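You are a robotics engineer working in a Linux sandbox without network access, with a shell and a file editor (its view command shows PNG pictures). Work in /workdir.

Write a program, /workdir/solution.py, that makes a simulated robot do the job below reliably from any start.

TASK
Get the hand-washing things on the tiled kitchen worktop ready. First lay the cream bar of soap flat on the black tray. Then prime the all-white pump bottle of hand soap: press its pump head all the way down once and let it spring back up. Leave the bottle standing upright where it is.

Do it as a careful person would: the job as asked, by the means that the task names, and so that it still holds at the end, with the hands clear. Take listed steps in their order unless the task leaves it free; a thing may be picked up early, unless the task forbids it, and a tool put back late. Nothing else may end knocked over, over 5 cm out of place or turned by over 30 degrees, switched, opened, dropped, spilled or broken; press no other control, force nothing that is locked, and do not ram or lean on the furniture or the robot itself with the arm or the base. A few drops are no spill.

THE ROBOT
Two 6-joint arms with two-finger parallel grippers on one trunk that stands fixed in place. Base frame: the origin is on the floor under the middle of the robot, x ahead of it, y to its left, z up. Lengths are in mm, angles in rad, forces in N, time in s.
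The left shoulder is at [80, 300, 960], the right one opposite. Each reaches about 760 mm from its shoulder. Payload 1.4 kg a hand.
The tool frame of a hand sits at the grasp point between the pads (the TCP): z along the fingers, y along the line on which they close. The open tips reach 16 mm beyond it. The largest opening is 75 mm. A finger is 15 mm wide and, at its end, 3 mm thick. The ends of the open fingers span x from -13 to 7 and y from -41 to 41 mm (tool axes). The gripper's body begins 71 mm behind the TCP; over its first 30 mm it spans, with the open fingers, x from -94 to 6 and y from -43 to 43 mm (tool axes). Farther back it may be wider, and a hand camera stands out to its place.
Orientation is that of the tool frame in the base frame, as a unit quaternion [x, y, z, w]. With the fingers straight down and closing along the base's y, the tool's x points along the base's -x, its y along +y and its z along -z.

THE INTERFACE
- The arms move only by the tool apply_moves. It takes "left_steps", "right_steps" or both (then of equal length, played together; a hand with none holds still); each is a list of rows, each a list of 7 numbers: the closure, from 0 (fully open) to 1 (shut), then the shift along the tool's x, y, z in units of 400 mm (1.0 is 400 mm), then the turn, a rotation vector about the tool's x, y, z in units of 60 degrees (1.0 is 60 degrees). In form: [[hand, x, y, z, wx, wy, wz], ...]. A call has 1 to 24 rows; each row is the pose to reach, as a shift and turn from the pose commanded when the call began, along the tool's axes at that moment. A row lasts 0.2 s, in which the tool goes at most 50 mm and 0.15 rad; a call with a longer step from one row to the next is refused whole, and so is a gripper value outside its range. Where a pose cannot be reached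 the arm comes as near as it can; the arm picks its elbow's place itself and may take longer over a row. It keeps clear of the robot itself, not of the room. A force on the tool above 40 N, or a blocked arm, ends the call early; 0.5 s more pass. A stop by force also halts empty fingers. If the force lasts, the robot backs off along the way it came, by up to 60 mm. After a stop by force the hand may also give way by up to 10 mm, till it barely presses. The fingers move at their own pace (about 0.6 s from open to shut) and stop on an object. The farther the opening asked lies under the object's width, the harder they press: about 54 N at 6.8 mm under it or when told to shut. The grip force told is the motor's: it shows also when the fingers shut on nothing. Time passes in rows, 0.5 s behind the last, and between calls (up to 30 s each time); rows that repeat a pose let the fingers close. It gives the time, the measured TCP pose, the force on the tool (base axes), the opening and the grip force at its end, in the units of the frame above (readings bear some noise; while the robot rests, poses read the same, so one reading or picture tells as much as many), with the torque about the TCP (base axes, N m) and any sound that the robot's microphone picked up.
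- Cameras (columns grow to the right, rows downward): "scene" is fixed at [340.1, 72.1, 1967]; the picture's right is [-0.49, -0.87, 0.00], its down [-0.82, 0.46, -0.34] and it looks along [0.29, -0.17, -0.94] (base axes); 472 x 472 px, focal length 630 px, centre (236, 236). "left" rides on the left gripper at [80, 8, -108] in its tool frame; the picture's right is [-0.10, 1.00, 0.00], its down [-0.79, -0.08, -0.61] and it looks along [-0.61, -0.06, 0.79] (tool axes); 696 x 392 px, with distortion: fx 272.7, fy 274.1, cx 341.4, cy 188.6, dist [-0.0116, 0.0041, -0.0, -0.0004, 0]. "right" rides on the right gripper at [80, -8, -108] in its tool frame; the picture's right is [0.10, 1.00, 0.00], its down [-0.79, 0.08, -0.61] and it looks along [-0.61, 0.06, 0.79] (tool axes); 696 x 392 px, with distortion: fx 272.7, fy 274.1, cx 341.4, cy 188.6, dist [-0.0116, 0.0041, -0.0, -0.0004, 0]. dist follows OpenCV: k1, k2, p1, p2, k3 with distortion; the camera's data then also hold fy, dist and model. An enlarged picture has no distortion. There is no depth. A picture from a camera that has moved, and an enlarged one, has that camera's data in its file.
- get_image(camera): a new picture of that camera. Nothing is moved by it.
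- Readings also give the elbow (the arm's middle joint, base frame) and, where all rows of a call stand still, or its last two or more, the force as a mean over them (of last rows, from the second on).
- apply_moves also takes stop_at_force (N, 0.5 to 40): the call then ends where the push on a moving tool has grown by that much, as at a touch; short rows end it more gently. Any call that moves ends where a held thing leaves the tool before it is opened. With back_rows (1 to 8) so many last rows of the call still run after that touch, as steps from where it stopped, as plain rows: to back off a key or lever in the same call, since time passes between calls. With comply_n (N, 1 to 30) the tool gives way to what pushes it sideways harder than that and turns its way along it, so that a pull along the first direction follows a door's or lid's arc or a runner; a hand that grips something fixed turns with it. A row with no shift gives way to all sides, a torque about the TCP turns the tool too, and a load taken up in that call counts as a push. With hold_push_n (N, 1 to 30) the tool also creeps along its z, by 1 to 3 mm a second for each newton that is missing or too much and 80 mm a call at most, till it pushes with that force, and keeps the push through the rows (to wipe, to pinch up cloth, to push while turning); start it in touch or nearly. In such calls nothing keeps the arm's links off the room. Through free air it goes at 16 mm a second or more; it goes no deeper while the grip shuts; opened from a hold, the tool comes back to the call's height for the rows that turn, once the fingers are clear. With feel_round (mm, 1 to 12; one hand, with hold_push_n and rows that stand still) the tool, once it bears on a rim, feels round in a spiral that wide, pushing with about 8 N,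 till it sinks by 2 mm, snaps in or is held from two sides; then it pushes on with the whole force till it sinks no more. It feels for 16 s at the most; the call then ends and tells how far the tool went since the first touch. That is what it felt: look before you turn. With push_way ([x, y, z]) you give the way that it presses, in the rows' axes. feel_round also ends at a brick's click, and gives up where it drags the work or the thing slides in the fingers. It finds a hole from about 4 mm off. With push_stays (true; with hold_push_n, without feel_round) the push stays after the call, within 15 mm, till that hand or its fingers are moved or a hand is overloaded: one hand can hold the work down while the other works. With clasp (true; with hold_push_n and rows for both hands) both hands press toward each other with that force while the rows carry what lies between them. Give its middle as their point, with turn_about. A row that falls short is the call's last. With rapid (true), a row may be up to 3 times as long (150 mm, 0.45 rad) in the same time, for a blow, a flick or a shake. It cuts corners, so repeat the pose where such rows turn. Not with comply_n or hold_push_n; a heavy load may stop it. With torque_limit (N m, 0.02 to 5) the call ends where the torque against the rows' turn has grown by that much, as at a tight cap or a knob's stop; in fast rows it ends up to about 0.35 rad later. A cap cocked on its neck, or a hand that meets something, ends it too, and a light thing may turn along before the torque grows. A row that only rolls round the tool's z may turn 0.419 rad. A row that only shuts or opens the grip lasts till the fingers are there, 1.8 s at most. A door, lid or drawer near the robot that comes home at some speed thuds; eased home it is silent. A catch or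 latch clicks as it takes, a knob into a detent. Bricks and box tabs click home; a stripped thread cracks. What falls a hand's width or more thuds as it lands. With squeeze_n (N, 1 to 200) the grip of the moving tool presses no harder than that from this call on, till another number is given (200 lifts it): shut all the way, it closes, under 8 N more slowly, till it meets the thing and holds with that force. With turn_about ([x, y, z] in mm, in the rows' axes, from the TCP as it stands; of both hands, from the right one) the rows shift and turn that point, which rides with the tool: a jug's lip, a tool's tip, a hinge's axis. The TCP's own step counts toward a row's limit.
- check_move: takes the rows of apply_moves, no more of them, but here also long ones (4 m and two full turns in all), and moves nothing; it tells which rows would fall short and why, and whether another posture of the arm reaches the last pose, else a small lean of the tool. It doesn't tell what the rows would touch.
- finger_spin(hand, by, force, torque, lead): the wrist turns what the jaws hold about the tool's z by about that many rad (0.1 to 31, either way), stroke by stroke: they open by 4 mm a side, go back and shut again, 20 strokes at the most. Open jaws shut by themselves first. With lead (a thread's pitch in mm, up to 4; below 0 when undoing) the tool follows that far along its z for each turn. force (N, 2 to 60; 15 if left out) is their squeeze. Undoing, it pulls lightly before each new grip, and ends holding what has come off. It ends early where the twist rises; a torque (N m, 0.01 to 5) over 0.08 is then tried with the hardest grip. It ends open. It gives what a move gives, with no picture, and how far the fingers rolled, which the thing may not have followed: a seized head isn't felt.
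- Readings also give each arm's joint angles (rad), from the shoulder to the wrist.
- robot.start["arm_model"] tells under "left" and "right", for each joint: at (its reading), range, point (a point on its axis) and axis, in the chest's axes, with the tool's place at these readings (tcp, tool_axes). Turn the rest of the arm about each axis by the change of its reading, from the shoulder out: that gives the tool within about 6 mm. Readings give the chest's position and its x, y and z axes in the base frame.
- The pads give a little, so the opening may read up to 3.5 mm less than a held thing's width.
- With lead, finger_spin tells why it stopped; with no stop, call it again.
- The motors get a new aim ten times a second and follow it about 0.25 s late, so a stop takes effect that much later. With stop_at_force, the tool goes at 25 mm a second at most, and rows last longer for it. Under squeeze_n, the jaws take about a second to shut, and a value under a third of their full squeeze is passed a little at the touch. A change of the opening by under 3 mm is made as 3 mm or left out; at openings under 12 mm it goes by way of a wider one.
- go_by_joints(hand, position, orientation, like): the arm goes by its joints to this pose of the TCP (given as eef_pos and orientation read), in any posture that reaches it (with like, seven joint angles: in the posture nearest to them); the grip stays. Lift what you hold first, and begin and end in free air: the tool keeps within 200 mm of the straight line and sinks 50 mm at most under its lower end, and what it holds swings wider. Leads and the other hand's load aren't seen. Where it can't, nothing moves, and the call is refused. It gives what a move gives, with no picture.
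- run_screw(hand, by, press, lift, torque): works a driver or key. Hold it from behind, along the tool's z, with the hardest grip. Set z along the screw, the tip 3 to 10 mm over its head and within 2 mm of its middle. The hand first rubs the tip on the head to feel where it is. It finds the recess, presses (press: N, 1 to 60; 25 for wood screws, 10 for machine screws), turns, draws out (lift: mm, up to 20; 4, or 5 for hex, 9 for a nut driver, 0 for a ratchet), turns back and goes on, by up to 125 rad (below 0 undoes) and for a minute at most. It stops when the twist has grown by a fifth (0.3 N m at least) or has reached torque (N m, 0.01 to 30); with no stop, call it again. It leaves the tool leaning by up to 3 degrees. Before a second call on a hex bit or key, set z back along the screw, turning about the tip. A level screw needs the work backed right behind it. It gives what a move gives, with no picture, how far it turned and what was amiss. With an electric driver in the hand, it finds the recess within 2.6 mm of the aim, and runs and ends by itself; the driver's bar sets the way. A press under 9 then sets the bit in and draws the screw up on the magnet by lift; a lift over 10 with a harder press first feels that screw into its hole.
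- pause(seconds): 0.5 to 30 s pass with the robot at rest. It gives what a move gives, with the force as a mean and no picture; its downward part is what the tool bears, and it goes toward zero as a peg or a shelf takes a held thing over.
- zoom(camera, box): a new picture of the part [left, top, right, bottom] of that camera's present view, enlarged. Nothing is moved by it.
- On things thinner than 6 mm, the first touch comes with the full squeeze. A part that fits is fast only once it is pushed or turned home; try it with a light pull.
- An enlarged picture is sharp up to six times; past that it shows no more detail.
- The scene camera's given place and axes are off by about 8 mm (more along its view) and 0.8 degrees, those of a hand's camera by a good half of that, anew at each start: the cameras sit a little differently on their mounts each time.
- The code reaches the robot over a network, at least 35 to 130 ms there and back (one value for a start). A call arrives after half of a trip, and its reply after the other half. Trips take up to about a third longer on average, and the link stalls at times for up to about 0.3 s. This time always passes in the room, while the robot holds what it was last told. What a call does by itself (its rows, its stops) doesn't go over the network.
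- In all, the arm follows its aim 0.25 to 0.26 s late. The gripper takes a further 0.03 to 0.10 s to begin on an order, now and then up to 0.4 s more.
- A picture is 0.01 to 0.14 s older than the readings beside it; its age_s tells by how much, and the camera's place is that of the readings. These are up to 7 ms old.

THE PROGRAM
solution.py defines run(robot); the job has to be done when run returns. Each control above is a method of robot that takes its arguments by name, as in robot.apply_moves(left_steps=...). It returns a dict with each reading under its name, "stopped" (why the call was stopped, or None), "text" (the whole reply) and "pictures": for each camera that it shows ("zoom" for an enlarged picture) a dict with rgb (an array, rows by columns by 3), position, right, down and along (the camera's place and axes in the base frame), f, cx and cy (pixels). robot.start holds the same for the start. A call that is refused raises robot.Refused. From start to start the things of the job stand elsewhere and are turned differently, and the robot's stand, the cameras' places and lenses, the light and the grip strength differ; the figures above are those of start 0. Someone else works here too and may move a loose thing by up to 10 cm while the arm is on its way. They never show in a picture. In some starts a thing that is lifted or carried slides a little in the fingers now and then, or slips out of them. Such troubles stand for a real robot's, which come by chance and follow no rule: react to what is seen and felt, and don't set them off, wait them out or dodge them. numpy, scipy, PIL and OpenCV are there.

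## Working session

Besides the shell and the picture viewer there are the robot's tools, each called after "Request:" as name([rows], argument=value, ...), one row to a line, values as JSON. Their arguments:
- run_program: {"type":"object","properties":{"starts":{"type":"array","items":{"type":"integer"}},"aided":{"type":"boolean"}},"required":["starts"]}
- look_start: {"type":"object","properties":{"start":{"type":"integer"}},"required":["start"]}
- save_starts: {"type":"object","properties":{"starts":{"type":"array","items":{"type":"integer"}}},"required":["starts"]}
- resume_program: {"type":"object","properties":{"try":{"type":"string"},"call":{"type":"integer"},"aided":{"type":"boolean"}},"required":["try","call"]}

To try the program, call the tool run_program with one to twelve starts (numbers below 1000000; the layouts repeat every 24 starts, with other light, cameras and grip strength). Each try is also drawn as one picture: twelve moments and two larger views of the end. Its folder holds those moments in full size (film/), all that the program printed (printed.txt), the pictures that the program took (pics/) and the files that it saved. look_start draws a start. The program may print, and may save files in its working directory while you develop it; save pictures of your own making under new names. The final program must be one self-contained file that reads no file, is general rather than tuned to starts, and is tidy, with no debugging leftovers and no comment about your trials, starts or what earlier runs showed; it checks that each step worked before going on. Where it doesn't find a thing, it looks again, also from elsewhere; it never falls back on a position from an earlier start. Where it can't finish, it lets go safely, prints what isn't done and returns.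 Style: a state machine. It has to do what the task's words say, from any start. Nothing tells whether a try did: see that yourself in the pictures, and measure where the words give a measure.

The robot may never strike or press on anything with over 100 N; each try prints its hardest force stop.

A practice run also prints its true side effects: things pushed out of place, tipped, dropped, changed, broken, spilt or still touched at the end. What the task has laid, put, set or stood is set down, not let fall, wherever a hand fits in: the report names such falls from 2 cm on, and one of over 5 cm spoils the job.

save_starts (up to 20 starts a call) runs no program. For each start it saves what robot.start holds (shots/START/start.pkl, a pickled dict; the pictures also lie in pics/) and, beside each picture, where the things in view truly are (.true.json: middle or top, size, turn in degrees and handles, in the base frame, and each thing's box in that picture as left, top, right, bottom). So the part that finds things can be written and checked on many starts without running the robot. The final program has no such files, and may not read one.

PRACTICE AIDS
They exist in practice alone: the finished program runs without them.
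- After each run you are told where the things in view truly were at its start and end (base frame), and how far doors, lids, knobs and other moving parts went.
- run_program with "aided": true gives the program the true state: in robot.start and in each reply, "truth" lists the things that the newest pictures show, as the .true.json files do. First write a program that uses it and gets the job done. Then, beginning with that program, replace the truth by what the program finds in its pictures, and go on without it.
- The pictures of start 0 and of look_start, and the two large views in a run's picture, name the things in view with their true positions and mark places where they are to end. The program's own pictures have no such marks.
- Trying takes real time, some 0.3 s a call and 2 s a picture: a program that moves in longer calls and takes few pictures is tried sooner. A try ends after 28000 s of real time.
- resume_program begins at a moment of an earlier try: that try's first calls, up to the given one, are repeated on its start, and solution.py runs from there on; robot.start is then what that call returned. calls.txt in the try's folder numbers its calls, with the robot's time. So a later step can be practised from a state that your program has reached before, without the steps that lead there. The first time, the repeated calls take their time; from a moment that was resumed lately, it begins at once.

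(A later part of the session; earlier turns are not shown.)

```bash
cd /workdir && cat parts/p6*.py
```

```text
# ---------------------------------------------------------------- looking from above

class Overhead:
    """The fixed camera over the worktop."""

    def __init__(self, robot):
        self.robot = robot
        self.correction = np.zeros(3)
        self.given = View(robot.start['pictures']['scene'])

    def corrected(self, picture):
        view = View(picture)
        return view.moved(view.p + self.correction, view.R)

    def whole(self):
        return self.corrected(self.robot.get_image(camera='scene')['pictures']['scene'])

    def around(self, point, reach):
        """An enlarged view of all within this reach of the point."""
        half = reach * self.given.scale(point)
        middle = np.clip(self.given.project(point - self.correction), half, self.given.size - half)
        box = np.r_[middle - half, middle + half].tolist()
        return self.corrected(self.robot.zoom(camera='scene', box=box)['pictures']['zoom'])

    def sweep(self, shift=0.0):
        """Enlarged views that together cover the worktop before the robot."""
        return [self.around(np.array([x + shift, y + shift, TOP]), 160) for x in (620, 820) for y in (-270, -30, 210)]

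    def closer(self, view, point, reach, balls=NO_BALLS):
        """The best view of a point that this view shows: an enlarged one, if it is from this camera."""
        return self.around(point, reach).behind(balls) if np.allclose(view.R, self.given.R) else view

    def find_distance(self, others):
        """Correct the camera's place along its view by the size at which it sees the tray."""
        place = self.find_tray([self.whole(), *others])
        _, height, _ = fit_tray(self.around(np.r_[place[:2], TOP], 200), place, rise=15)
        self.correction += self.given.R[:, 2] * (height - TOP) / -self.given.R[2, 2]

    def find_tray(self, views, balls=NO_BALLS):
        for view in views:
            place, _, merit = max((fit_tray(view, guess) for _, guess in tray_places(view)), key=lambda fit: fit[2])
            if merit > 0.4:
                return fit_tray(self.closer(view, np.r_[place[:2], TOP + 40], 190, balls), place)[0]
        raise NotInSight('the tray is not in sight')

    def find_bottle(self, views, tray, balls):
        for view in views:
            fits = []
            for _, guess in bottle_places(self.closer(view, np.r_[tray[:2], TOP + 60], 240, balls), tray):
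                near = self.closer(view, np.r_[guess[:2], TOP + 90], 90, balls)
                place, merit = fit_bottle(near, tray, guess)
                note('bottle', place, merit, share_in_sight(near, BOTTLE_SHAPE, place, TRAY_FLOOR))
                if share_in_sight(near, BOTTLE_SHAPE, place, TRAY_FLOOR) > 0.35:
                    fits.append((merit, place))
            merit, place = max(fits, key=lambda fit: fit[0], default=(0, None))
            if merit > 0.66:
                return place
        raise NotInSight('no upright bottle is in sight')

    def find_things(self, others=(), balls=NO_BALLS):
        """The tray's and the bottle's places, from above, where these balls hide a part, or in other views."""
        views = [self.whole().behind(balls), *others]
        tray = self.find_tray(views, balls)
        return tray, self.find_bottle(views, tray, balls)

    def confirms(self, layout, balls):
        """Whether the tray and the bottle are still in their places, as far as they can be seen."""
        view = self.around(np.r_[layout.tray[:2], TOP + 40], 190).behind(balls)
        tray, _, merit = fit_tray(view, layout.tray)
        note('watch', tray - layout.tray, merit, share_in_sight(view, TRAY_SHAPE, layout.tray, TOP))
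        if merit < 0.4 or shift(tray, layout.tray) > 4:
            return False
        share = share_in_sight(view, BOTTLE_SHAPE, layout.bottle, TRAY_FLOOR)
        bottle, merit = fit_bottle(view, layout.tray, layout.bottle)
        note('     ', bottle - layout.bottle, merit, share)
        return share < 0.25 or merit > 0.5 and shift(bottle, layout.bottle, 0) < 10

    def find_soap(self, layout, tiles, views, guesses=()):
        """The soap's place and the height of what it lies on, or None."""
        def base(place):
            return TRAY_FLOOR if layout.off_tray(place) < 0 else TOP

        def possible(place, view):
            lies = layout.off_tray(place) < 10 or tiles.room(place[None])[0] > 0
            return lies and layout.off_bottle(place) > 20 and view.scale(np.r_[place[:2], TOP]) > 0.8

        bottle = np.array([[*layout.bottle[:2], TRAY_FLOOR + z, 34] for z in range(20, 161, 20)])
        found = [(score, place, view) for view in views for score, place in soap_places(view) if possible(place, view)]
        found = sorted(found, key=lambda f: -f[0])[:6] + [(0, guess, views[0].behind(bottle)) for guess in guesses]
        fits = [(*fit_soap(view, place, base(place)), view) for _, place, view in found]
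        fits = [(place, merit, view) for place, merit, view in fits if merit > 0.2 and possible(place, view)]
        for place, _, view in sorted(fits, key=lambda fit: -fit[1])[:2]:
            view = self.closer(view, np.r_[place[:2], TOP + 12], 80, bottle)
            place, merit = fit_soap(view, place, base(place), shift=3)
            share = share_in_sight(view, SOAP_SHAPE, place, base(place))
            note('found', place, merit, share)
            if merit > 0.42 + 0.2 * (1 - share) and share > 0.4 and possible(place, view):
                return place, base(place)
        return None


class Pump:
    """The middle of the pump head's top, as the pictures from a hand tell it ever better."""

    def __init__(self, bottle):
        self.head, self.doubt = np.r_[bottle[:2], HEAD], np.diag([5.0, 5.0, 12.0]) ** 2
        self.yaw, self.contact = bottle[2], None

    def direction(self, view):
        seen, merit = fit_pump(view, self.head, self.yaw)
        note('pump', seen - self.head, merit)
        if merit < 0.33:
            raise Trouble('the pump head is not where it was')
        return (seen - view.p) / np.linalg.norm(seen - view.p)

    def sight(self, view):
        """Draw the estimate toward the line of sight; a wide miss puts the earlier sightings in doubt."""
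        ray = self.direction(view)
        across = np.eye(3) - np.outer(ray, ray)
        miss = across @ (view.p - self.head)
        doubt = self.doubt + (2 + max(np.linalg.norm(miss) - 4, 0) ** 2) * np.eye(3)
        self.doubt = np.linalg.inv(np.linalg.inv(doubt) + across)
        self.head = self.head + self.doubt @ miss

    def under_fingers(self, arm):
        """Where the head lies under the fingers that rest on it, in the tool frame."""
        p, R = arm.calibration.frame(arm.q)
        ray = self.direction(arm.picture()) @ R
        self.contact = arm.camera_place + ray * (UNDERSIDE - arm.camera_place[0]) / min(ray[0], -0.1)
        self.head = p + R @ self.contact + UP
        return self.contact


# ---------------------------------------------------------------- the job

MOST_STEPS = 120
MOST_TROUBLES = 12


def note(*a):
    pass


def shift(place, former, radius=100):
    """How far a thing has moved, counting its turn at this radius."""
    return np.linalg.norm(place[:2] - former[:2]) + radius * abs(half_turns(place[2] - former[2]))


class Job:
    """The state machine: each state is a method that gives the next state."""

    def __init__(self, robot):
        self.robot = robot
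        self.arms = [Arm(robot, 'left'), Arm(robot, 'right')]
        self.overhead = Overhead(robot)
        self.tiles = self.layout = self.handiness = None
        self.arm = self.hold = self.pump = self.goal = self.trouble = None
        self.side_views = []
        self.soap_laid = self.pressed = self.primed = False

    def run(self):
        state, steps, troubles = self.prepare, 0, 0
        while state is not None:
            steps += 1
            if steps > MOST_STEPS or troubles > MOST_TROUBLES:
                state = self.give_up
            try:
                state = state()
            except (Trouble, self.robot.Refused, ValueError, cv2.error) as trouble:
                print(f'{state.__name__}: {trouble}')
                self.trouble, troubles = trouble, troubles + (4 if isinstance(trouble, OutOfReach) else 1)
                state = None if state == self.give_up else self.recover
        if not self.soap_laid:
            print('Not done: the soap is not known to lie flat on the tray.')
        if not self.primed:
            print('Not done: the pump is not known to be primed.')

    # States

    def prepare(self):
        """Take both hands out of the overhead camera's view, and size up their own cameras."""
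        rows = [[0, 0, 0, -rise / 400, 0, 0, 0] for rise in (20, 40, 60, 80)]
        self.robot.apply_moves(left_steps=rows, right_steps=rows)
        for arm in self.arms:
            arm.go_home()
            arm.find_fingers()
        return self.survey

    def survey(self):
        """Find the tray, the bottle and the soap, and see what is left to do."""
        overhead, former, others, self.side_views = self.overhead, self.layout, self.side_views, []
        if former is None:
            overhead.find_distance(others)
        layout, found = Layout(*overhead.find_things(others)), None
        if former and shift(layout.tray, former.tray) < 4:
            view = overhead.around(np.r_[former.soap[:2], TOP], 130)
            found = overhead.find_soap(layout, self.tiles, [view], [former.soap])
        if found is None:
            views = overhead.sweep()
            self.tiles = Tiles(views)
            found = (overhead.find_soap(layout, self.tiles, views)
                     or overhead.find_soap(layout, self.tiles, overhead.sweep(50))
                     or overhead.find_soap(layout, self.tiles, others))
        if found is None:
            self.soap_laid = False
            raise NotInSight('the soap is not in sight')
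        layout.soap, layout.soap_base = found
        self.layout = layout
        self.soap_laid = layout.off_tray(soap_outline(layout.soap)).max() < -TRAY_WALL + 2
        if not all(arm.calibration.frames for arm in self.arms):
            return self.calibrate
        if not self.soap_laid:
            return self.choose
        return None if self.pressed else self.aim

    def search(self):
        """Look over the worktop with the hands' cameras, from before its edge."""
        self.tiles = Tiles(self.overhead.sweep())
        for arm in self.arms:
            self.arm = arm
            for pose in plan_lookouts(arm):
                arm.move(pose)
                view = self.tiles.locate(arm.past_fingers())
                if view is not None:
                    self.side_views += [arm.past_fingers(box).moved(view.p, view.R) for box in LOOKOUT_BOXES]
            self.retire()
        return self.survey

    def calibrate(self):
        """Before the arms come near anything, find where their hands truly are."""
        for arm in self.arms:
            if arm.calibration.frames:
                continue
            self.arm, poses = arm, plan_survey(arm, self.layout, self.tiles)
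            while len(poses) and len(arm.calibration.frames) < 2:
                self.travel(find_route(arm, self.layout, poses[0]))
                located = arm.look(self.tiles)
                poses = poses[np.abs(poses[:, 3] - poses[0, 3]) > (22 if located else 8) * DEG]
            self.retire()
        if not any(arm.calibration.frames for arm in self.arms):
            raise Trouble("the hands' cameras do not know the tiles again")
        self.arms = [arm for arm in self.arms if arm.calibration.frames]
        return self.survey

    def choose(self):
        """Take the soap to the tray if an arm can; else hand it on, or first drag it within reach."""
        layout = self.layout
        self.handiness = Handiness(self.arms, layout, self.tiles)
        grasps = [(cost, pose, arm, hold) for arm in self.arms for hold in HOLDS
                  for pose, cost in [plan_grasp(arm, layout, hold)] if pose is not None]
        plans = [(cost + self.plan_delivery(arm, hold)[2], pose, arm, hold) for cost, pose, arm, hold in grasps]
        cost, *plan = min(plans, key=lambda plan: plan[0], default=[np.inf])
        if np.isfinite(cost):
            self.goal, self.arm, self.hold = plan
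            return self.pick
        plans = [(*plan_drag(arm, layout, self.handiness), arm) for arm in self.arms]
        first, last, cost, arm = min(plans, key=lambda plan: plan[2])
        if not np.isfinite(cost):
            raise OutOfReach('the soap is out of reach')
        self.goal, self.arm = (first, last), arm
        return self.drag

    def drag(self):
        """Hook a finger over the soap's far edge, and draw the soap along the tiles."""
        arm, (first, last) = self.arm, self.goal
        arm.grip(1)
        self.approach(raised(first, 25))
        self.sight_soap()
        arm.move(raised(first, 10), stride=8)
        arm.settle(raised(first, 10))
        arm.bear_down(first, DRAG_FORCE, stride=6)
        length = np.linalg.norm(last - first)
        for pose in np.linspace(first, last, int(length / 25) + 2):
            arm.bear_down(pose, DRAG_FORCE, stride=6, pull=DRAG_FRICTION * (last - first)[:3] / length)
            note('drag', arm.pose() - pose)
            if arm.pose()[2] < pose[2] - 10:
                raise Trouble('the finger has slipped off the soap')
        arm.move(raised(arm.pose(), 25), stride=8)
        self.retire()
        return self.survey

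    def pick(self):
        """Take the soap across its width."""
        arm = self.arm
        arm.grip(0)
        self.approach(drawn_back(self.goal, 50))
        self.sight_soap()
        arm.move(drawn_back(self.goal, 12), self.goal, stride=10)
        arm.settle(self.goal)
        arm.grip(1)
        self.check_hold()
        return self.carry

    def carry(self):
        """Lift the soap just clear of the tray's rim, and bring it over the place for it."""
        arm = self.arm
        lifted = self.lift()
        self.watch()
        self.goal, place, cost = self.plan_delivery(arm, self.hold)
        if not np.isfinite(cost):
            raise Trouble('there is no place for the soap within reach')
        above = np.r_[self.goal[:2], lifted[2], self.goal[3:]]
        self.travel(find_route(arm, self.layout, above, self.hold), stride=15)
        self.layout.soap = place
        arm.look(self.tiles)
        return self.put

    def put(self):
        """Lower the soap until it rests, and let go."""
        arm, near = self.arm, raised(self.goal, 16)
        self.check_hold()
        arm.move(near, stride=8)
        arm.settle(near)
        self.watch()
        self.check_hold()
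        arm.move(raised(self.goal, -13), stride=5)
        note('put', arm.pose() - self.goal)
        arm.let_go()
        arm.move(drawn_back(arm.pose(), 50), stride=10)
        self.retire()
        return self.survey

    def aim(self):
        """Bring the fingers over the pump head, guided by the hand's camera."""
        self.pump = Pump(self.layout.bottle)
        pose, _, arm = min(((*plan_press(arm, self.layout, self.pump.head), arm) for arm in self.arms),
                           key=lambda plan: plan[1])
        if pose is None:
            raise OutOfReach('the pump is out of reach')
        self.arm, self.goal = arm, pose - np.r_[self.pump.head, 0, 0, 0]
        arm.grip(1 - PRESS_OPENING / OPENING)
        self.approach(self.over_pump(110, 22))
        for back, height in (65, 22), (0, 18):
            arm.move(self.over_pump(back, height), stride=12)
            arm.settle(self.over_pump(back, height), 3)
            self.pump.sight(arm.picture())
        return self.touch

    def touch(self):
        """Rest the fingers lightly on the pump head, and see that they cover it."""
        arm = self.arm
        for _ in range(3):
            arm.move(self.over_pump(0, 6), stride=5)
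            arm.bear_down(self.over_pump(0, 0), TOUCH_FORCE, stride=8)
            note('touch', arm.pose() - self.over_pump(0, 0), (arm.q[2] - Kinematics.STRAIGHT) / DEG)
            if arm.pose()[2] < self.over_pump(0, -14)[2]:
                raise Trouble('the fingers have missed the pump head')
            wanted = TIP - self.goal[:3] @ tool_frame(self.goal)[1]
            contact = self.pump.under_fingers(arm)
            note('contact', np.round(contact, 1).tolist(), np.round(wanted, 1).tolist())
            if abs(contact[1]) < 3 and wanted[2] - 14 < contact[2] < min(wanted[2] + 8, TIP[2]):
                return self.press
            arm.move(self.over_pump(0, 10), stride=8)
            arm.settle(self.over_pump(0, 10))
        raise Trouble('the fingers do not come to lie on the pump head')

    def press(self):
        """Press the pump home and let it rise again, in one smooth stroke that is never repeated."""
        arm, touch, contact = self.arm, self.arm.pose(), self.pump.contact
        forces = np.interp(range(1, 25), [0, 9, 13, 24], [0, 1, 1, 0])
        forces = TOUCH_FORCE + forces * (press_force(arm, arm.q, contact) - TOUCH_FORCE)
        sunk = arm.readings(raised(touch, -np.minimum(forces - TOUCH_FORCE, PUMP_STROKE - 1)))
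        stopped = arm.send(sunk + arm.kinematics.give(sunk, -forces, contact))
        self.pressed = True
        note('pressed', arm.pose() - touch, forces.max(), stopped)
        if stopped:
            arm.note(self.robot.pause(seconds=1))
        drift = self.pump.under_fingers(arm) - contact
        note('drift', np.round(drift, 1).tolist())
        if abs(arm.pose()[2] - touch[2]) > PUMP_STROKE / 2 or abs(drift[1]) > PUMP_RADIUS:
            raise Trouble('the pump head has not brought the fingers back up')
        self.primed = True
        arm.rise(raised(touch, 22))
        arm.move(raised(drawn_back(touch, 110), 40), stride=15)
        self.retire()
        return self.survey

    def recover(self):
        """Step back and go on carrying if the soap is still held; else take the hand away and look anew."""
        arm = self.arm
        if arm is not None and arm.holds_soap():
            lifted = self.lift()
            back = np.clip(lifted[0] - FRONT - 30, 0, 60)
            arm.move(withdrawn(arm, lifted, arm.kinematics.distance(lifted) - back), stride=12)
            return self.carry
        self.clear_away()
        return self.search if isinstance(self.trouble, NotInSight) and arm is None else self.survey

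    def give_up(self):
        """Set down what is held, and take the hand away."""
        arm = self.arm
        if arm is not None and arm.holds_soap():
            pose = arm.pose()
            arm.move(raised(pose, TOP + self.hold.height - 5 - pose[2]), stride=5)
        self.clear_away()

    # Steps that several states share

    def plan_delivery(self, arm, hold):
        """Where this arm puts the soap: on the tray, or else on the tiles for the other arm."""
        if arm in self.handiness.placers:
            pose, place, cost = plan_put_on_tray(arm, self.layout, hold)
            if pose is not None:
                return pose, place, cost
        pose, place, cost = plan_put_on_tiles(arm, self.layout, hold, self.handiness)
        return pose, place, cost + 100

    def watch(self):
        """Look past the arm whether someone has moved the tray or the bottle."""
        layout, balls = self.layout, self.arm.balls()
        if self.overhead.confirms(layout, balls):
            return
        tray, bottle = self.overhead.find_things(balls=balls)
        if shift(tray, layout.tray) > 4 or shift(bottle, layout.bottle, 0) > 10:
            layout.tray, layout.bottle = tray, bottle
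            raise Trouble('the tray or the bottle has been moved')

    def travel(self, route, stride=30):
        """Go along the route, and watch before each stretch that leads toward the bottle."""
        arm = self.arm
        poses = line([arm.pose(), *route], 16)
        way = np.cumsum(np.linalg.norm(np.diff([arm.pose(), *poses], axis=0)[:, :3], axis=1))
        gaps = self.layout.clearance(arm, poses, hand_balls(arm.opening), LOW_THINGS)
        risky = (gaps < 100) & (np.diff(gaps, prepend=gaps[0]) < 0)
        first, watched = 0, -np.inf
        for k in np.flatnonzero(risky):
            if way[k] > watched + 80:
                if k > first:
                    arm.move(*poses[first:k], stride=stride)
                self.watch()
                first, watched = k, way[k]
        arm.move(*poses[first:], stride=stride)

    def approach(self, pose):
        self.travel(find_route(self.arm, self.layout, pose))
        self.arm.settle(pose, 3)
        self.watch()

    def lift(self):
        """Raise the held soap just above the tray's rim; gives that pose."""
        arm = self.arm
        lifted = raised(arm.pose(), TRAY_RIM + self.hold.height + 15 - arm.pose()[2])
        arm.rise(lifted)
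        arm.settle(lifted, 4)
        self.check_hold()
        return lifted

    def retire(self):
        arm = self.arm
        over_worktop = self.layout is not None and arm.pose()[0] > FRONT - 40
        arm.move(*(find_route(arm, self.layout, arm.home) if over_worktop else [arm.home]))
        arm.go_home()
        self.arm = None

    def clear_away(self):
        """Free the hand from whatever it grips or lies on, and retire it."""
        arm = self.arm
        if arm is not None:
            arm.note(self.robot.pause(seconds=1))
            arm.let_go()
            arm.rise(raised(arm.pose(), 25))
            self.retire()

    def sight_soap(self):
        """Fix the hand's place by the tiles, and look past the arm whether the soap is still there."""
        layout = self.layout
        self.arm.look(self.tiles)
        view = self.overhead.around(np.r_[layout.soap[:2], TOP + 12], 80).behind(self.arm.balls())
        share = share_in_sight(view, SOAP_SHAPE, layout.soap, layout.soap_base)
        place, merit = fit_soap(view, layout.soap, layout.soap_base, shift=3)
        note('soap', place - layout.soap, merit, share)
        if share > 0.35 and (merit < 0.1 or merit > 0.4 and shift(place, layout.soap, 30) > 9):
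            raise Trouble('the soap has been moved')

    def over_pump(self, back, height):
        """The pose for pressing, drawn back along the fingers and raised."""
        return raised(drawn_back(self.goal + np.r_[self.pump.head, 0, 0, 0], back), height)

    def check_hold(self):
        if not self.arm.holds_soap():
            raise Trouble(f'the {self.arm.hand} hand does not hold the soap')


def run(robot):
    Job(robot).run()
```

```bash
cd /workdir && cat parts/p4*.py && cat exp_peak.py && cat build.sh final.py tools/sol_dev.py
```

```text
# ---------------------------------------------------------------- moving an arm

# The hand as balls (x, y, z, radius) in the tool frame; a finger's y counts from its pad.
FINGER_BALLS = np.array([[3, 1, 13, 3], [2, 2, 3, 4.5], [0, 3, -8, 6], [-1, 4, -20, 7], [-2, 8, -35, 8],
                         [-6, 1, 9, 3], [-3, 13, -52, 9], [-3, 17, -66, 9], [-17, 2, -4, 4], [-30, 4, -22, 6],
                         [-52, 8, -42, 8], [-75, 14, -62, 12]])
BODY_BALLS = np.r_[np.transpose(combinations([-86, -44, -2], [-35, 0, 35], [-79], [9])),
                   np.transpose(combinations([-82, -6], [-32, 32], [-97], [13])),
                   [[80, -10, -108, 19], [80, 10, -108, 19], [87, -10, -124, 16], [87, 10, -124, 16],
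                    [55, 0, -115, 14], [28, 0, -118, 15], [-44, 0, -125, 36], [-44, 0, -166, 40]]]
FOREARM_RADIUS = 39.0
LEEWAY = 12.0


def hand_balls(opening):
    fingers = [(FINGER_BALLS + [0, opening / 2, 0, 0]) * [1, side, 1, 1] for side in (1, -1)]
    return np.vstack(fingers + [BODY_BALLS])


def line(poses, steps):
    """Poses along straight legs through the given ones, without the first."""
    poses = np.asarray(poses, float)
    shares = np.linspace(0, 1, steps + 1)[1:, None]
    return np.concatenate([a + (b - a) * shares for a, b in zip(poses[:-1], poses[1:])])


def tool_frame(pose):
    """Place and axes of the tool for a pose: the fingertip's x, y, z, then heading, tilt and roll."""
    R = attitude(pose[..., 3], pose[..., 4], pose[..., 5])
    return pose[..., :3] - R @ TIP, R


def poses_at(points, heading, tilt, roll=0.0):
    return np.stack(np.broadcast_arrays(*np.moveaxis(points, -1, 0), heading, tilt, roll), -1)


def raised(pose, height):
    return pose + np.multiply.outer(height, [0, 0, 1, 0, 0, 0])


class Calibration:
    """How an arm truly stands: offsets of its six joints and its base, which vary with posture."""
    STEADY = np.r_[np.radians([1.2, 1.0, 1.2, 3.5, 2.5, 2.5]), 16, 16, 4] ** 2
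    VARYING = np.r_[np.full(3, 0.4 * DEG), np.full(3, 0.8 * DEG), 1.5, 1.5, 1] ** 2
    NOISE = np.r_[0.8, 0.8, 0.8, np.full(3, 0.4 * DEG)] ** 2
    REACH = 0.7

    def __init__(self, kinematics):
        self.kinematics = kinematics
        self.postures, self.frames, self.weights = np.zeros((0, 6)), [], np.zeros((0, 9))

    def covariance(self, q):
        likeness = np.exp(-((q[..., None, :] - self.postures) ** 2).sum(-1) / (2 * self.REACH ** 2))
        return self.STEADY + likeness[..., None] * self.VARYING

    def offsets(self, q):
        return (self.covariance(q) * self.weights).sum(-2)

    def frame(self, q):
        """The true place and axes of the tool at these joint readings."""
        offsets = self.offsets(q)
        p, R = self.kinematics.forward(q + offsets[..., :6])
        return p + offsets[..., 6:], R

    def readings(self, p, R):
        """The joint readings at which the tool is truly at this place."""
        q = self.kinematics.inverse(p, R)
        for _ in range(3):
            offsets = self.offsets(q)
            q = self.kinematics.inverse(p - offsets[..., 6:], R) - offsets[..., :6]
        return q

    def learn(self, q, p, R):
        """Take in that the tool was seen at this place with these joint readings."""
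        self.postures, self.weights = np.vstack([self.postures, q]), np.vstack([self.weights, np.zeros(9)])
        self.frames.append((p, R))
        n = len(self.frames)
        seen_p, seen_R = map(np.array, zip(*self.frames))
        for _ in range(3):
            offsets = self.offsets(self.postures)
            p, R = self.frame(self.postures)
            H = np.dstack([self.kinematics.jacobian(self.postures + offsets[:, :6]), np.tile(np.eye(6, 3), (n, 1, 1))])
            misses = np.c_[seen_p - p, rotvec(seen_R @ transposed(R))] + apply(H, offsets)
            gram = np.einsum('iak,ijk,jbk->iajb', H, self.covariance(self.postures), H).reshape(6 * n, 6 * n)
            shares = np.linalg.solve(gram + np.diag(np.tile(self.NOISE, n)), misses.ravel())
            self.weights = apply(transposed(H), shares.reshape(n, 6))


class Arm:
    """One arm with its gripper and camera. Its poses are true ones, in the overhead camera's frame."""

    def __init__(self, robot, hand):
        self.robot, self.hand = robot, hand
        self.kinematics = Kinematics(robot.start, hand)
        self.calibration = Calibration(self.kinematics)
        self.closure = 0.0
        self.note(robot.start)
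        self.aim = self.q
        p, R = self.kinematics.forward(self.q)
        view = View(robot.start['pictures'][hand])
        self.first_view = view.moved(R.T @ (view.p - p), R.T @ view.R)
        self.camera_place = self.first_view.p
        outward = np.sign(self.kinematics.base[1]) * 10 * DEG
        self.home = np.r_[self.kinematics.base[:2] + 320 * level(outward)[:2], 985, outward, 35 * DEG, 0]

    def note(self, reply):
        self.q = self.kinematics.angles(reply[self.hand + '_joint angles'])
        self.opening = reply[self.hand + '_opening']

    def pose(self):
        p, R = self.calibration.frame(self.q)
        return np.r_[p + R @ TIP, np.arctan2(R[1, 2], R[0, 2]), np.arccos(-R[2, 2]), np.arctan2(R[2, 1], -R[2, 0])]

    def base_offset(self):
        return self.calibration.offsets(self.q)[6:]

    def joints(self, pose):
        """The true joint angles for these poses."""
        p, R = tool_frame(pose)
        return self.kinematics.inverse(p - self.base_offset(), R)

    def readings(self, pose):
        return self.kinematics.bent(self.calibration.readings(*tool_frame(pose)))

    def holds_soap(self):
        return self.closure == 1 and 2 * SOAP_HALF[1] - 8 < self.opening < 2 * SOAP_HALF[1] + 12

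    def balls(self):
        """The arm and what it holds as generous balls (x, y, z, radius)."""
        p, R, joints, _ = self.kinematics.chain(self.q + self.calibration.offsets(self.q)[:6])
        links, hand = line(joints[1:5], 6), hand_balls(self.opening)
        if self.holds_soap():
            hand = np.r_[hand, [[*TIP, 40]]]
        return np.c_[np.r_[links, p + hand[:, :3] @ R.T] + self.base_offset(),
                     np.r_[np.full(len(links), 50), hand[:, 3] + 10]]

    def send(self, aims, **options):
        """Play one row for each set of joint aims. Gives why the robot stopped, or None."""
        for first in range(0, len(aims), 24):
            p0, R0 = self.kinematics.forward(self.aim)
            part = self.kinematics.bent(aims[first:first + 24])
            p, R = self.kinematics.forward(part)
            rows = np.c_[np.full(len(p), self.closure), (p - p0) @ R0 / 400, rotvec(R0.T @ R) / (60 * DEG)]
            reply = self.robot.apply_moves(**{self.hand + '_steps': rows.tolist()}, **options)
            self.note(reply)
            self.aim = self.q if reply['stopped'] else part[-1]
            if reply['stopped']:
                return reply['stopped']
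        return None

    def follow(self, aims, stride):
        """Go through these joint aims: at most stride mm a row, slowly near full reach, gently at both ends."""
        aims = self.kinematics.bent(np.vstack([self.aim, aims]))
        p, R = self.kinematics.forward(aims)
        lengths = np.max([np.linalg.norm(np.diff(p, axis=0), axis=1),
                          330 * np.linalg.norm(rotvec(transposed(R[:-1]) @ R[1:]), axis=1),
                          160 * np.abs(np.diff(aims, axis=0)).max(1),
                          10 * stride * np.abs(np.diff(1 / (aims[:, 2] - Kinematics.STRAIGHT)))], 0)
        way = np.r_[0, np.cumsum(lengths + 1e-6)]
        strides = np.r_[0.5, np.ones(int(way[-1] / stride)), 0.5]
        marks = np.r_[np.cumsum(strides) / strides.sum(), 1] * way[-1]
        stopped = self.send(np.transpose([np.interp(marks, way, joint) for joint in aims.T]))
        if stopped:
            raise Trouble(f'the {self.hand} arm {stopped}')

    def sag(self, q):
        """How far the aims have to lead to bear the hand and what it holds."""
        return self.kinematics.give(q, SAG + SOAP_WEIGHT * self.holds_soap())

    def move(self, *poses, stride=30):
        """Move along straight legs through these poses; the aims lead by the joints' friction and sag."""
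        goals = self.readings(line([self.pose(), *poses], max(32 // len(poses), 2)))
        lead, aims = self.aim - self.q - self.sag(self.q), []
        for goal, step in zip(goals, np.diff([self.q, *goals], axis=0)):
            lead = np.clip(lead + 3 * step, -PLAY, PLAY)
            aims.append(goal + lead)
        self.follow(aims + self.sag(goals), stride)

    def settle(self, pose, tolerance=2.0):
        """Shift the aim until the fingertip has come to rest at this pose."""
        goal = self.readings(pose)
        for _ in range(5):
            if np.linalg.norm(self.kinematics.jacobian(goal, TIP)[:3] @ (goal - self.q)) < tolerance:
                break
            self.follow([self.aim + goal - self.q], 10)

    def bear_down(self, pose, force, stride, pull=0.0):
        """Aim so far past this pose that the fingers press down with this force, and pull with that level one."""
        resting = self.readings(pose)
        self.follow([resting + (pull - force * UP) @ self.kinematics.jacobian(resting, TIP)[:3] / STIFFNESS], stride)

    def rise(self, pose):
        """Lift the hand to this pose, wherever a stop may have left its aim, and take the aim up from there."""
        self.move(pose, stride=8)
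        for _ in range(6):
            if self.pose()[2] > pose[2] - 5:
                resting = self.q + self.sag(self.q)
                self.aim = np.clip(self.aim, resting - PLAY, resting + PLAY)
                return
            self.follow([self.aim + self.readings(pose) - self.q], 8)
        raise Trouble(f'the {self.hand} hand does not rise')

    def go_home(self):
        """Go the last stretch to the home pose by the joints, which also fixes the aim anew."""
        p, R = tool_frame(self.home)
        self.note(self.robot.go_by_joints(hand=self.hand, position=p.tolist(),
                                          orientation=Rotation.from_matrix(R).as_quat().tolist()))
        self.aim = self.kinematics.inverse(p, R)

    def grip(self, closure):
        self.closure = closure
        self.send(np.tile(self.aim, (5, 1)))

    def let_go(self):
        """Open the fingers a little if they grip anything."""
        if self.closure == 1 and self.opening > 2:
            self.grip(max(1 - (self.opening + LEEWAY) / OPENING, 0))

    def picture(self, box=None):
        """What the hand's camera sees, or a part of it enlarged, placed where the arm is thought to be."""
        if box is None:
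            view = View(self.robot.get_image(camera=self.hand)['pictures'][self.hand])
        else:
            view = View(self.robot.zoom(camera=self.hand, box=box)['pictures']['zoom'])
        p, R = self.calibration.frame(self.q)
        return view.moved(p + R @ self.camera_place, R @ self.first_view.R)

    def find_fingers(self):
        """Correct the camera's place on the hand by where it sees the open fingers."""
        view = self.picture().moved(self.first_view.p, self.first_view.R)
        offset, merit = finger_offset([self.first_view, view])
        if merit > 0.3:
            self.camera_place = self.first_view.p - offset

    def past_fingers(self, box=None):
        """The picture without what the fingers hide."""
        p, R = self.calibration.frame(self.q)
        fingers = hand_balls(self.opening)[:2 * len(FINGER_BALLS)]
        return self.picture(box).behind(np.c_[p + fingers[:, :3] @ R.T, fingers[:, 3] + 3])

    def look(self, tiles):
        """Learn from the tiles in the hand's picture where the hand truly is; gives whether they told it."""
        view = tiles.locate(self.past_fingers())
        if view is not None:
            R = view.R @ self.first_view.R.T
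            self.calibration.learn(self.q, view.p - R @ self.camera_place, R)
        return view is not None
import sys
sys.path.insert(0,'/workdir')
import dev,main
from main import *
def exp(robot):
    J=Job(robot); J.prepare(); J.survey(); J.calibrate(); J.survey(); J.aim(); J.touch()
    arm=J.arm; k=arm.kinematics; h=arm.hand
    def stroke(G,tag,**o):
        touch,contact=arm.pose(),J.pump.contact; g=abs(k.give(arm.q,1.0,contact)[3]); F=np.maximum(np.array(G)/g,TOUCH_FORCE)
        sunk=arm.readings(raised(touch,-np.minimum(F-TOUCH_FORCE,PUMP_STROKE-1)))
        t0=robot.pause(seconds=0.5)['clock']
        st=arm.send(sunk+k.give(sunk,-F,contact),**o); r=robot.last
        far=[l[:110] for l in r['text'].split('\n') if 'reach' in l or 'short' in l]
        dev.say('M',tag,'F %.1f'%F.max(),'t %.2f'%(r['clock']-t0),len(F),(st or 'ok')[11:18],'mean',r.get(h+'_mean force'),(arm.pose()-touch)*dev.P6,dev.tr(robot,'hand soap bottle'),far)
        if st: arm.note(robot.pause(seconds=1))
        arm.rise(raised(touch,20)); arm.settle(J.over_pump(0,18),3); J.touch()
    up=np.linspace(0.06,0.42,9)[1:]; down=np.linspace(0.42,0.0,10)
    for top,n in (0.60,1),(0.60,2),(0.60,3):
        stroke(np.r_[up,0.42,[top]*n,down],f'{top}x{n}',rapid=True)
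    for top in 0.55,0.65:
        stroke(np.r_[up,0.42,[top]*8],f'{top} hold',rapid=True)
    arm.rise(raised(arm.pose(),25))
def run(robot):
    dev.run(robot,exp)
cd /workdir && cat parts/p*.py > main.py
"""main.py without the development notes -> solution.py"""
import re,ast
s=open('/workdir/main.py').read()
s=s.replace("def note(*a):\n    pass\n\n\n","")
s=re.sub(r'(?m)^ +note\(.*\n','',s)
assert not re.search(r'(?<![.\w])note\((?!self)',s)
tree=ast.parse(s)
names={n.id for n in ast.walk(tree) if isinstance(n,ast.Name) and isinstance(n.ctx,ast.Load)}|{n.attr for n in ast.walk(tree) if isinstance(n,ast.Attribute)}
for n in ast.walk(tree):
    if isinstance(n,(ast.FunctionDef,ast.ClassDef)) and n.name not in names and not n.name.startswith('__'): print('unused',n.name)
    if isinstance(n,ast.FunctionDef):
        load={m.id for m in ast.walk(n) if isinstance(m,ast.Name) and isinstance(m.ctx,ast.Load)}
        for m in ast.walk(n):
            if isinstance(m,ast.Name) and isinstance(m.ctx,ast.Store) and m.id not in load and m.id!='_': print('unused local',n.name,m.id)
for n in tree.body:
    if isinstance(n,ast.Assign) and isinstance(n.targets[0],ast.Name) and n.targets[0].id not in names: print('unused',n.targets[0].id)
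print('long lines',[i+1 for i,l in enumerate(s.split('\n')) if len(l)>120],'total',s.count('\n'))
open('/workdir/solution.py','w').write(s)
import sys
sys.path.insert(0,'/workdir')
import dev
def run(robot):
    dev.run(robot)
```

```bash
cd /workdir && cat exp_hold.py && echo ------- && cat exp_force.py && echo ------ && cat dev.py && ls runs | awk -F_ '{print $1}' | uniq -c | tr '\n' ' ' && grep -l "push_way\|hold_push" runs/*/calls.txt | tr '\n' ' '
```

```text
import sys
sys.path.insert(0,'/workdir')
import dev,main
from main import *
def exp(robot):
    J=Job(robot); J.prepare(); J.survey(); J.calibrate(); J.survey(); J.aim()
    arm,head=J.arm,J.pump.head; k=arm.kinematics
    side=np.sign(J.goal[3]-k.bearing(head)) or 1
    swing,tilt,beyond=combinations(side*np.arange(50,90,1),np.arange(88,95,2),[26,30])
    contact=np.c_[np.full(len(tilt),UNDERSIDE),0*tilt,TIP[2]-beyond]
    heading=k.bearing(head)+swing*DEG
    poses=poses_at(head+apply(attitude(heading,tilt*DEG),TIP-contact),heading,tilt*DEG)
    q=arm.readings(poses); ok=(k.slack(q)>0.04)&(J.layout.clearance(arm,raised(poses,-13),hand_balls(8),['pump'])>0)
    w=np.where(ok,np.abs(k.give(q,1.0,contact)).max(1),9); i=w.argmin()
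    dev.say('plan',swing[i],tilt[i],beyond[i],0.15/w[i],np.degrees(q[i]))
    J.goal=poses[i]-np.r_[head,0,0,0]
    arm.move(J.over_pump(0,18),stride=10); arm.settle(J.over_pump(0,18),3); J.pump.sight(arm.picture())
    J.touch(); touch,contact=arm.pose(),J.pump.contact
    for F in (5,8,11,13,15,17,19,21,23):
        sunk=arm.readings(raised(touch,-min(F-TOUCH_FORCE,PUMP_STROKE-1)))
        aim=sunk+k.give(sunk,-F,contact)
        stopped=arm.send(np.linspace(arm.aim,aim,4)[[1,2,3,3,3]])
        r=robot.last; T=robot.truth
        dev.say('HOLD F',F,'pump',T['hand soap pump']['now'],'tilt',T['hand soap bottle']['tilt'],'dz %.1f'%(arm.pose()-touch)[2],'force',r[arm.hand+'_force'],'err',np.round(arm.aim-arm.q,3).tolist(),(stopped or '')[:40])
        if stopped: break
    if not stopped: arm.bear_down(touch,TOUCH_FORCE,8)
    arm.rise(raised(touch,25))
def run(robot):
    dev.run(robot,exp)
-------
import sys
sys.path.insert(0,'/workdir')
import dev,main
from main import *
def exp(robot):
    J=Job(robot); J.prepare(); J.survey(); J.calibrate(); J.survey(); J.aim(); J.touch()
    arm=J.arm; k=arm.kinematics; h=arm.hand
    touch,contact=arm.pose(),J.pump.contact; top=float(press_force(arm,arm.q,contact))
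    dev.say('M plan top %.1f'%top,'q',np.degrees(arm.q),'dist %.0f'%k.distance(touch))
    def aims(F):
        F=np.asarray(F,float); sunk=arm.readings(raised(touch,-np.minimum(F-TOUCH_FORCE,PUMP_STROKE-1)))
        return sunk+k.give(sunk,-F,contact)
    g=abs(k.give(arm.q,1.0,contact)[3]); last=TOUCH_FORCE
    for F in np.array([0.07,0.10,0.125])/g:
        st=arm.send(aims(np.r_[(last+F)/2,[F]*5])); last=F; r=robot.last
        dev.say('M static %.1f'%F,'pump',robot.truth['hand soap pump']['now'],'mean',r.get(h+'_mean force'),(st or '')[:20])
        if st: return
    st=arm.send(aims(np.linspace(last,TOUCH_FORCE,5)))
    F=np.interp(range(1,25),[0,9],[TOUCH_FORCE,top]); A=aims(F)
    p0,R0=k.forward(arm.aim); p,R=k.forward(k.bent(A))
    rows=np.c_[np.full(len(p),arm.closure),(p-p0)@R0/400,rotvec(R0.T@R)/(60*DEG)]
    dev.say('M check',robot.check_move(**{h+'_steps':rows.tolist()})['text'][:300].replace('\n',' | '))
    st=arm.send(A); r=robot.last
    dev.say('M held %.1f'%top,'mean',r.get(h+'_mean force'),'pump',robot.truth['hand soap pump']['now'],(st or '')[:20],(arm.pose()-touch)*dev.P6)
def run(robot):
    dev.run(robot,exp)
------
"""Development wrapper: runs main.py, logs every call and state to files."""
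import sys,pickle,time,traceback
import numpy as np
import main
np.set_printoptions(precision=1,suppress=True,linewidth=220)
LOG=[]; P6=np.array([1,1,1,1/main.DEG,1/main.DEG,1/main.DEG]); D=np.array([1,1,1/main.DEG])
def say(*a):
    with open('trace.txt','a') as f: print(*a,file=f)
class Spy:
    def __init__(s,r): s._r=r; s.start=r.start; s.Refused=r.Refused; s.n=0; s.truth={t['name']:t for t in r.start.get('truth') or []}; s.last=r.start
    def __getattr__(s,k):
        f=getattr(s._r,k)
        def g(**kw):
            r=f(**kw); s.n+=1; s.last=r
            for t in r.get('truth') or []: s.truth[t['name']]=t
            LOG.append(('call',k,kw,r))
            if r.get('stopped'): say('   STOP',s.n,r['stopped'][:110])
            snd=[f'{x}:{r[x]}' for x in r if 'sound' in x or 'hear' in x or 'short' in x]
            if snd: say('   ',s.n,snd)
            return r
        return g
def wrap(cls,name,after):
    f=getattr(cls,name)
    def g(s,*a,**k):
        r=f(s,*a,**k); after(s,r,*a,**k); return r
    g.__name__=name; setattr(cls,name,g)
def tr(spy,n):
    t=spy.truth.get(n); return None if t is None else np.r_[t['centre'],t.get('yaw',0),t.get('tilt',0)]
def install(spy):
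    A=main.Arm; J=main.Job
    f0=A.send
    def send(s,aims,**o):
        q0,a0=s.q.copy(),s.aim.copy(); r=f0(s,aims,**o); LOG.append(('send',s.hand,q0,a0,aims,s.q.copy(),r)); return r
    A.send=send
    f1=A.look
    def look(s,tiles):
        p0=s.pose(); t=time.time(); ok=f1(s,tiles); LOG.append(('look',s.hand,s.q.copy(),ok,None,None,spy.n,s.pose()))
        say('   look',spy.n,s.hand,ok,'pose',s.pose()*P6,'moved',(s.pose()-p0)*P6,'%.1fs'%(time.time()-t)); return ok
    A.look=look
    f2=A.picture
    def picture(s,box=None):
        v=f2(s,box); LOG.append(('pic',s.hand,s.q.copy(),v.p,v.R,spy.n,s.pose())); return v
    A.picture=picture
    f3=A.settle
    def settle(s,pose,*a,**k):
        e0=(s.pose()-pose)[:3]; n=spy.n; r=f3(s,pose,*a,**k); say('   settle',spy.n,e0,'->',(s.pose()-pose)*P6,spy.n-n); return r
    A.settle=settle
    wrap(A,'grip',lambda s,r,c,**k: say('   grip',spy.n,s.hand,round(c,2),s.opening))
    for name in STATES:
        def mk(name):
            f=getattr(J,name)
            def g(s):
                t=time.time(); say('>',name,spy.n,s.arm.hand if s.arm else '',(s.hold if name=='pick' else ''),*([np.reshape(s.goal,(-1,6))*P6] if name in('pick','drag','put') else [s.goal*P6] if name=='press' else []))
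                if s.layout: LOG.append(('state',name,spy.n,main.copy.deepcopy(s.layout),s.goal))
                try: r=f(s)
                except (main.Trouble,spy.Refused) as e: say('  TROUBLE',e); raise
                if name=='survey':
                    L=s.layout; say('   soap',L.soap*D,'tray',L.tray*D,'bottle',L.bottle*D,'| true',tr(spy,'bar of soap'),tr(spy,'lacquer tray'),tr(spy,'hand soap bottle'),'%.0fs'%(time.time()-t))
                return r
            g.__name__=name; setattr(J,name,g)
        if hasattr(J,name): mk(name)
STATES=['prepare','survey','choose','push','drag','pick','carry','put','press','touch','aim','calibrate','recover','search','give_up']
def run(robot,fn=None):
    spy=Spy(robot); install(spy); LOG.append(('start',robot.start))
    main.say=say
    def note(*a):
        say('   ',spy.n,*[(x*P6 if len(x)==6 else x*D if a[0]!='pump' else x) if isinstance(x,np.ndarray) else round(float(x),2) if isinstance(x,(float,np.floating)) else x for x in a])
    main.note=note
    try: (fn or main.run)(spy)
    except Exception: say(traceback.format_exc()); print(traceback.format_exc()[-400:])
    finally: pickle.dump(LOG,open('log.pkl','wb'))
      1 003       1 004       1 005       1 006       3 007       1 008       1 009       1 010       1 011       1 012      12 013      12 014       2 015       1 016       2 017       3 018       2 019       1 020       1 021       4 022       1 023       1 024       1 025       1 026       1 027       1 028       2 029       2 030       8 031       1 032       4 033       3 034       3 035       4 036       8 037       3 038       8 039       1 040       3 041       3 042      11 043       2 044       8 045       8 046       6 055       4 056       2 057      12 058       8 059      10 060       6 061       3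 062 
```

```bash
cd /workdir && grep -l "HOLD F" runs/*/trace.txt | head; for f in $(grep -l "HOLD F" runs/*/trace.txt); do echo $f; grep "HOLD F\|^plan" $f | cut -c1-190; done; echo; for f in runs/061_*/trace.txt; do echo $f; grep "^M " $f | cut -c1-200; done; echo; grep -il "push_way\|hold_push" runs/*/*.txt *.py tools/*.py | head
```

```text
runs/056_start18/trace.txt
runs/056_start2/trace.txt
runs/056_start21/trace.txt
runs/056_start6/trace.txt
runs/056_start18/trace.txt
plan -69.0 92 26 18.72599306401927 [ 19.3  42.2  82.2 -65.   85.6 -26.1]
HOLD F 5 pump 4.6 tilt 0 dz -4.6 force [0.2, 1.5, 5.1] err [0.002, 0.04, 0.011, -0.011, 0.035, -0.048] 
HOLD F 8 pump 4.5 tilt 0 dz -4.6 force [0.1, -0.1, 5.0] err [0.002, 0.063, 0.028, 0.002, 0.057, -0.049] 
HOLD F 11 pump 6.1 tilt 0 dz -5.8 force [4.8, 4.1, 7.2] err [0.003, 0.09, 0.038, 0.001, 0.082, -0.073] 
HOLD F 13 pump 7.6 tilt 0 dz -9.2 force [2.5, 1.9, 9.2] err [0.003, 0.118, 0.029, -0.034, 0.107, -0.12] 
HOLD F 15 pump 7.6 tilt 0 dz -9.2 force [1.7, 1.9, 9.4] err [0.003, 0.132, 0.039, -0.023, 0.121, -0.121] 
HOLD F 17 pump 8.9 tilt 0 dz -11.5 force [1.6, 3.3, 10.6] err [0.005, 0.161, 0.046, -0.125, 0.134, -0.22] 
HOLD F 19 pump 8.9 tilt 0 dz -11.5 force [1.6, 2.8, 10.7] err [0.005, 0.173, 0.054, -0.109, 0.149, -0.221] 
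HOLD F 21 pump 10.0 tilt 0 dz -13.3 force [0.3, 2.6, 12.4] err [0.005, 0.188, 0.054, -0.108, 0.17, -0.235] 
HOLD F 23 pump 11.6 tilt 0 dz -15.2 force [1.5, 3.3, 13.2] err [0.007, 0.201, 0.058, -0.099, 0.185, -0.248] 
runs/056_start2/trace.txt
plan -67.0 94 26 19.41146362893379 [ 15.   62.1  47.9 -48.9  84.6 -29.4]
HOLD F 5 pump 1.6 tilt 0 dz -4.0 force [-4.8, -3.5, 3.4] err [-0.0, 0.035, 0.019, 0.034, 0.034, 0.001] 
HOLD F 8 pump 5.1 tilt 1 dz -8.3 force [2.4, 2.5, 8.3] err [-0.0, 0.075, -0.0, 0.026, 0.068, -0.045] 
HOLD F 11 pump 5.0 tilt 1 dz -8.3 force [2.5, 2.7, 8.6] err [-0.0, 0.098, 0.02, 0.038, 0.09, -0.045] 
HOLD F 13 pump 6.4 tilt 1 dz -9.6 force [1.6, 2.4, 10.0] err [0.003, 0.145, -0.011, -0.012, 0.108, -0.121] 
HOLD F 15 pump 6.0 tilt 0 dz -10.7 force [-3.4, -0.7, 11.1] err [0.003, 0.159, -0.001, 0.006, 0.123, -0.106] 
HOLD F 17 pump 8.5 tilt 0 dz -12.0 force [3.1, 2.5, 13.2] err [0.003, 0.182, -0.008, 0.004, 0.141, -0.133] 
HOLD F 19 pump 8.3 tilt 0 dz -12.2 force [2.8, 3.6, 12.3] err [0.003, 0.205, -0.011, 0.003, 0.157, -0.152] 
HOLD F 21 pump 8.8 tilt 0 dz -14.4 force [-1.0, 1.7, 13.5] err [0.005, 0.227, -0.016, -0.006, 0.17, -0.178] 
HOLD F 23 pump 9.0 tilt 0 dz -13.6 force [-2.5, 0.4, 15.1] err [0.005, 0.238, -0.016, 0.061, 0.192, -0.141] 
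runs/056_start21/trace.txt
plan -64.0 94 30 18.38794128465888 [ 24.5  37.6  90.2 -69.7  83.7 -27. ]
HOLD F 5 pump 1.9 tilt 0 dz -2.5 force [1.9, 0.3, 6.0] err [0.0, 0.033, 0.018, 0.032, 0.033, -0.01] 
HOLD F 8 pump 4.1 tilt 0 dz -7.1 force [-2.3, -2.7, 8.3] err [-0.003, 0.052, 0.027, 0.043, 0.054, -0.028] 
HOLD F 11 pump 6.5 tilt 0 dz -10.3 force [3.1, 2.2, 10.4] err [0.0, 0.083, 0.033, 0.006, 0.08, -0.088] 
HOLD F 13 pump 7.8 tilt 0 dz -13.6 force [2.6, 2.6, 12.2] err [0.004, 0.121, 0.03, -0.096, 0.106, -0.194] 
HOLD F 15 pump 7.8 tilt 0 dz -13.4 force [2.0, 1.3, 11.1] err [0.004, 0.135, 0.04, -0.083, 0.122, -0.195] 
HOLD F 17 pump 9.5 tilt 0 dz -16.6 force [3.0, 2.8, 13.7] err [0.004, 0.151, 0.038, -0.092, 0.149, -0.226] 
HOLD F 19 pump 9.5 tilt 0 dz -16.6 force [1.7, 2.9, 13.1] err [0.004, 0.163, 0.046, -0.076, 0.164, -0.227] 
HOLD F 21 pump 10.1 tilt 0 dz -19.6 force [2.2, 2.0, 14.2] err [0.007, 0.194, 0.063, -0.216, 0.184, -0.35] 
HOLD F 23 pump 10.1 tilt 0 dz -19.6 force [3.4, 2.1, 14.9] err [0.007, 0.206, 0.071, -0.2, 0.2, -0.351] 
runs/056_start6/trace.txt
plan -66.0 92 26 19.011785359306785 [ 31.1  38.6  86.1 -58.1  85.4 -23.9]
HOLD F 5 pump 2.7 tilt 0 dz -1.9 force [0.5, -0.3, 5.3] err [-0.002, 0.029, 0.02, 0.057, 0.021, 0.016] 
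HOLD F 8 pump 5.1 tilt 0 dz -5.9 force [0.1, -0.4, 8.4] err [0.0, 0.054, 0.032, 0.026, 0.037, -0.029] 
HOLD F 11 pump 8.8 tilt 0 dz -10.6 force [-0.4, 1.0, 10.7] err [0.0, 0.082, 0.039, -0.009, 0.061, -0.086] 
HOLD F 13 pump 8.6 tilt 0 dz -10.7 force [-0.3, -0.7, 11.3] err [0.0, 0.101, 0.034, 0.029, 0.086, -0.075] 
HOLD F 15 pump 10.7 tilt 0 dz -13.0 force [-0.8, 0.0, 11.8] err [0.001, 0.117, 0.039, 0.017, 0.106, -0.094] 
HOLD F 17 pump 12.2 tilt 0 dz -16.2 force [-0.7, 0.1, 14.7] err [0.001, 0.134, 0.042, -0.012, 0.122, -0.139] 
HOLD F 19 pump 12.2 tilt 0 dz -16.5 force [0.4, 2.3, 15.2] err [0.001, 0.146, 0.041, 0.027, 0.142, -0.121] 
HOLD F 21 pump 13.0 tilt 0 dz -18.5 force [-3.2, 0.7, 15.4] err [0.003, 0.163, 0.045, 0.007, 0.163, -0.147] 
HOLD F 23 pump 13.0 tilt 0 dz -19.0 force [-1.3, 2.7, 17.4] err [0.001, 0.166, 0.042, 0.094, 0.181, -0.096] 

runs/061_start2/trace.txt
M plan top 25.0 q [ 11.   38.4  76.7 -17.2  54.8   5.8] dist 612
M static 4.5 pump 2.1 mean [2.69, 0.38, 5.27] 
M static 6.4 pump 3.1 mean [1.89, 0.23, 6.77] 
M static 8.0 pump 4.2 mean [-1.17, -0.03, 7.83] 
M check every row is in reach
M held 25.0 mean [-4.46, -1.07, 21.37] pump 1.3 stopped in row 24 (r [ 0.2  0.   0.3 -0.   2.2  3.2]
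runs/061_start21/trace.txt
M plan top 25.0 q [ 21.1  19.2 104.4 -32.4  57.    4.6] dist 564
M static 4.4 pump 1.4 mean [0.52, 0.3, 4.96] 
M static 6.3 pump 2.8 mean [1.33, 0.34, 6.73] 
M static 7.8 pump 4.3 mean [-0.83, -0.37, 7.23] 
M check every row is in reach
M held 25.0 mean [2.78, 0.77, 21.52] pump 2.8 stopped in row 24 (r [ 2.6  1.5 -2.8  0.2  1.9  3.3]
runs/061_start2412/trace.txt
M plan top 25.0 q [  4.2  44.8  65.5 -14.6 -52.9  -0.8] dist 650
M static 4.4 pump 2.3 mean [2.36, 0.51, 5.28] 
M static 6.3 pump 3.7 mean [2.22, 0.24, 6.47] 
M static 7.9 pump 5.1 mean [-0.48, -0.09, 7.56] 
M check every row is in reach
M held 25.0 mean [0.2, 0.03, 22.21] pump -0.0 stopped in row 24 (r [ 1.2  1.   2.3  0.   2.4 -3.6]
runs/061_start2420/trace.txt
M plan top 17.8 q [ 21.6  62.7  38.7 -15.6  -1.7   3.2] dist 772
M static 2.8 pump 2.2 mean [-3.09, -1.26, 2.56] 
M static 4.1 pump 2.7 mean [1.64, 0.73, 4.69] 
M static 5.1 pump 3.8 mean [-1.28, -0.85, 4.7] 
M check every row is in reach
M held 17.8 mean [-0.81, -0.19, 16.92] pump 0.6 stopped in row 24 (r [-1.6  1.6  2.8  0.2  3.4  0.1]
runs/061_start2422/trace.txt
M plan top 17.9 q [  9.9  60.5  42.2 -19.4   2.7   3.4] dist 771
M static 2.9 pump 1.3 mean [2.02, 0.19, 2.96] 
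M static 4.1 pump 2.4 mean [1.55, 0.14, 3.99] 
M static 5.1 pump 2.8 mean [5.79, 0.8, 5.42] 
M check every row is in reach
M held 17.9 mean [-2.25, -0.38, 16.53] pump 2.2 stopped in row 24 (r [-0.5 -0.5  2.7 -0.1  3.3 -0. ]
runs/061_start6/trace.txt
M plan top 25.0 q [ 27.2  21.6 101.9 -31.1  56.2   0.6] dist 574
M static 4.4 pump 1.9 mean [0.52, 0.27, 4.49] 
M static 6.3 pump 3.9 mean [-0.58, -0.55, 5.84] 
M static 7.9 pump 4.9 mean [0.28, -0.16, 7.74] 
M check every row is in reach
M held 25.0 mean [0.87, 0.11, 21.13] pump 3.7 stopped in row 24 (r [ 1.6  1.2 -2.6  0.1  1.9  3.6]
```

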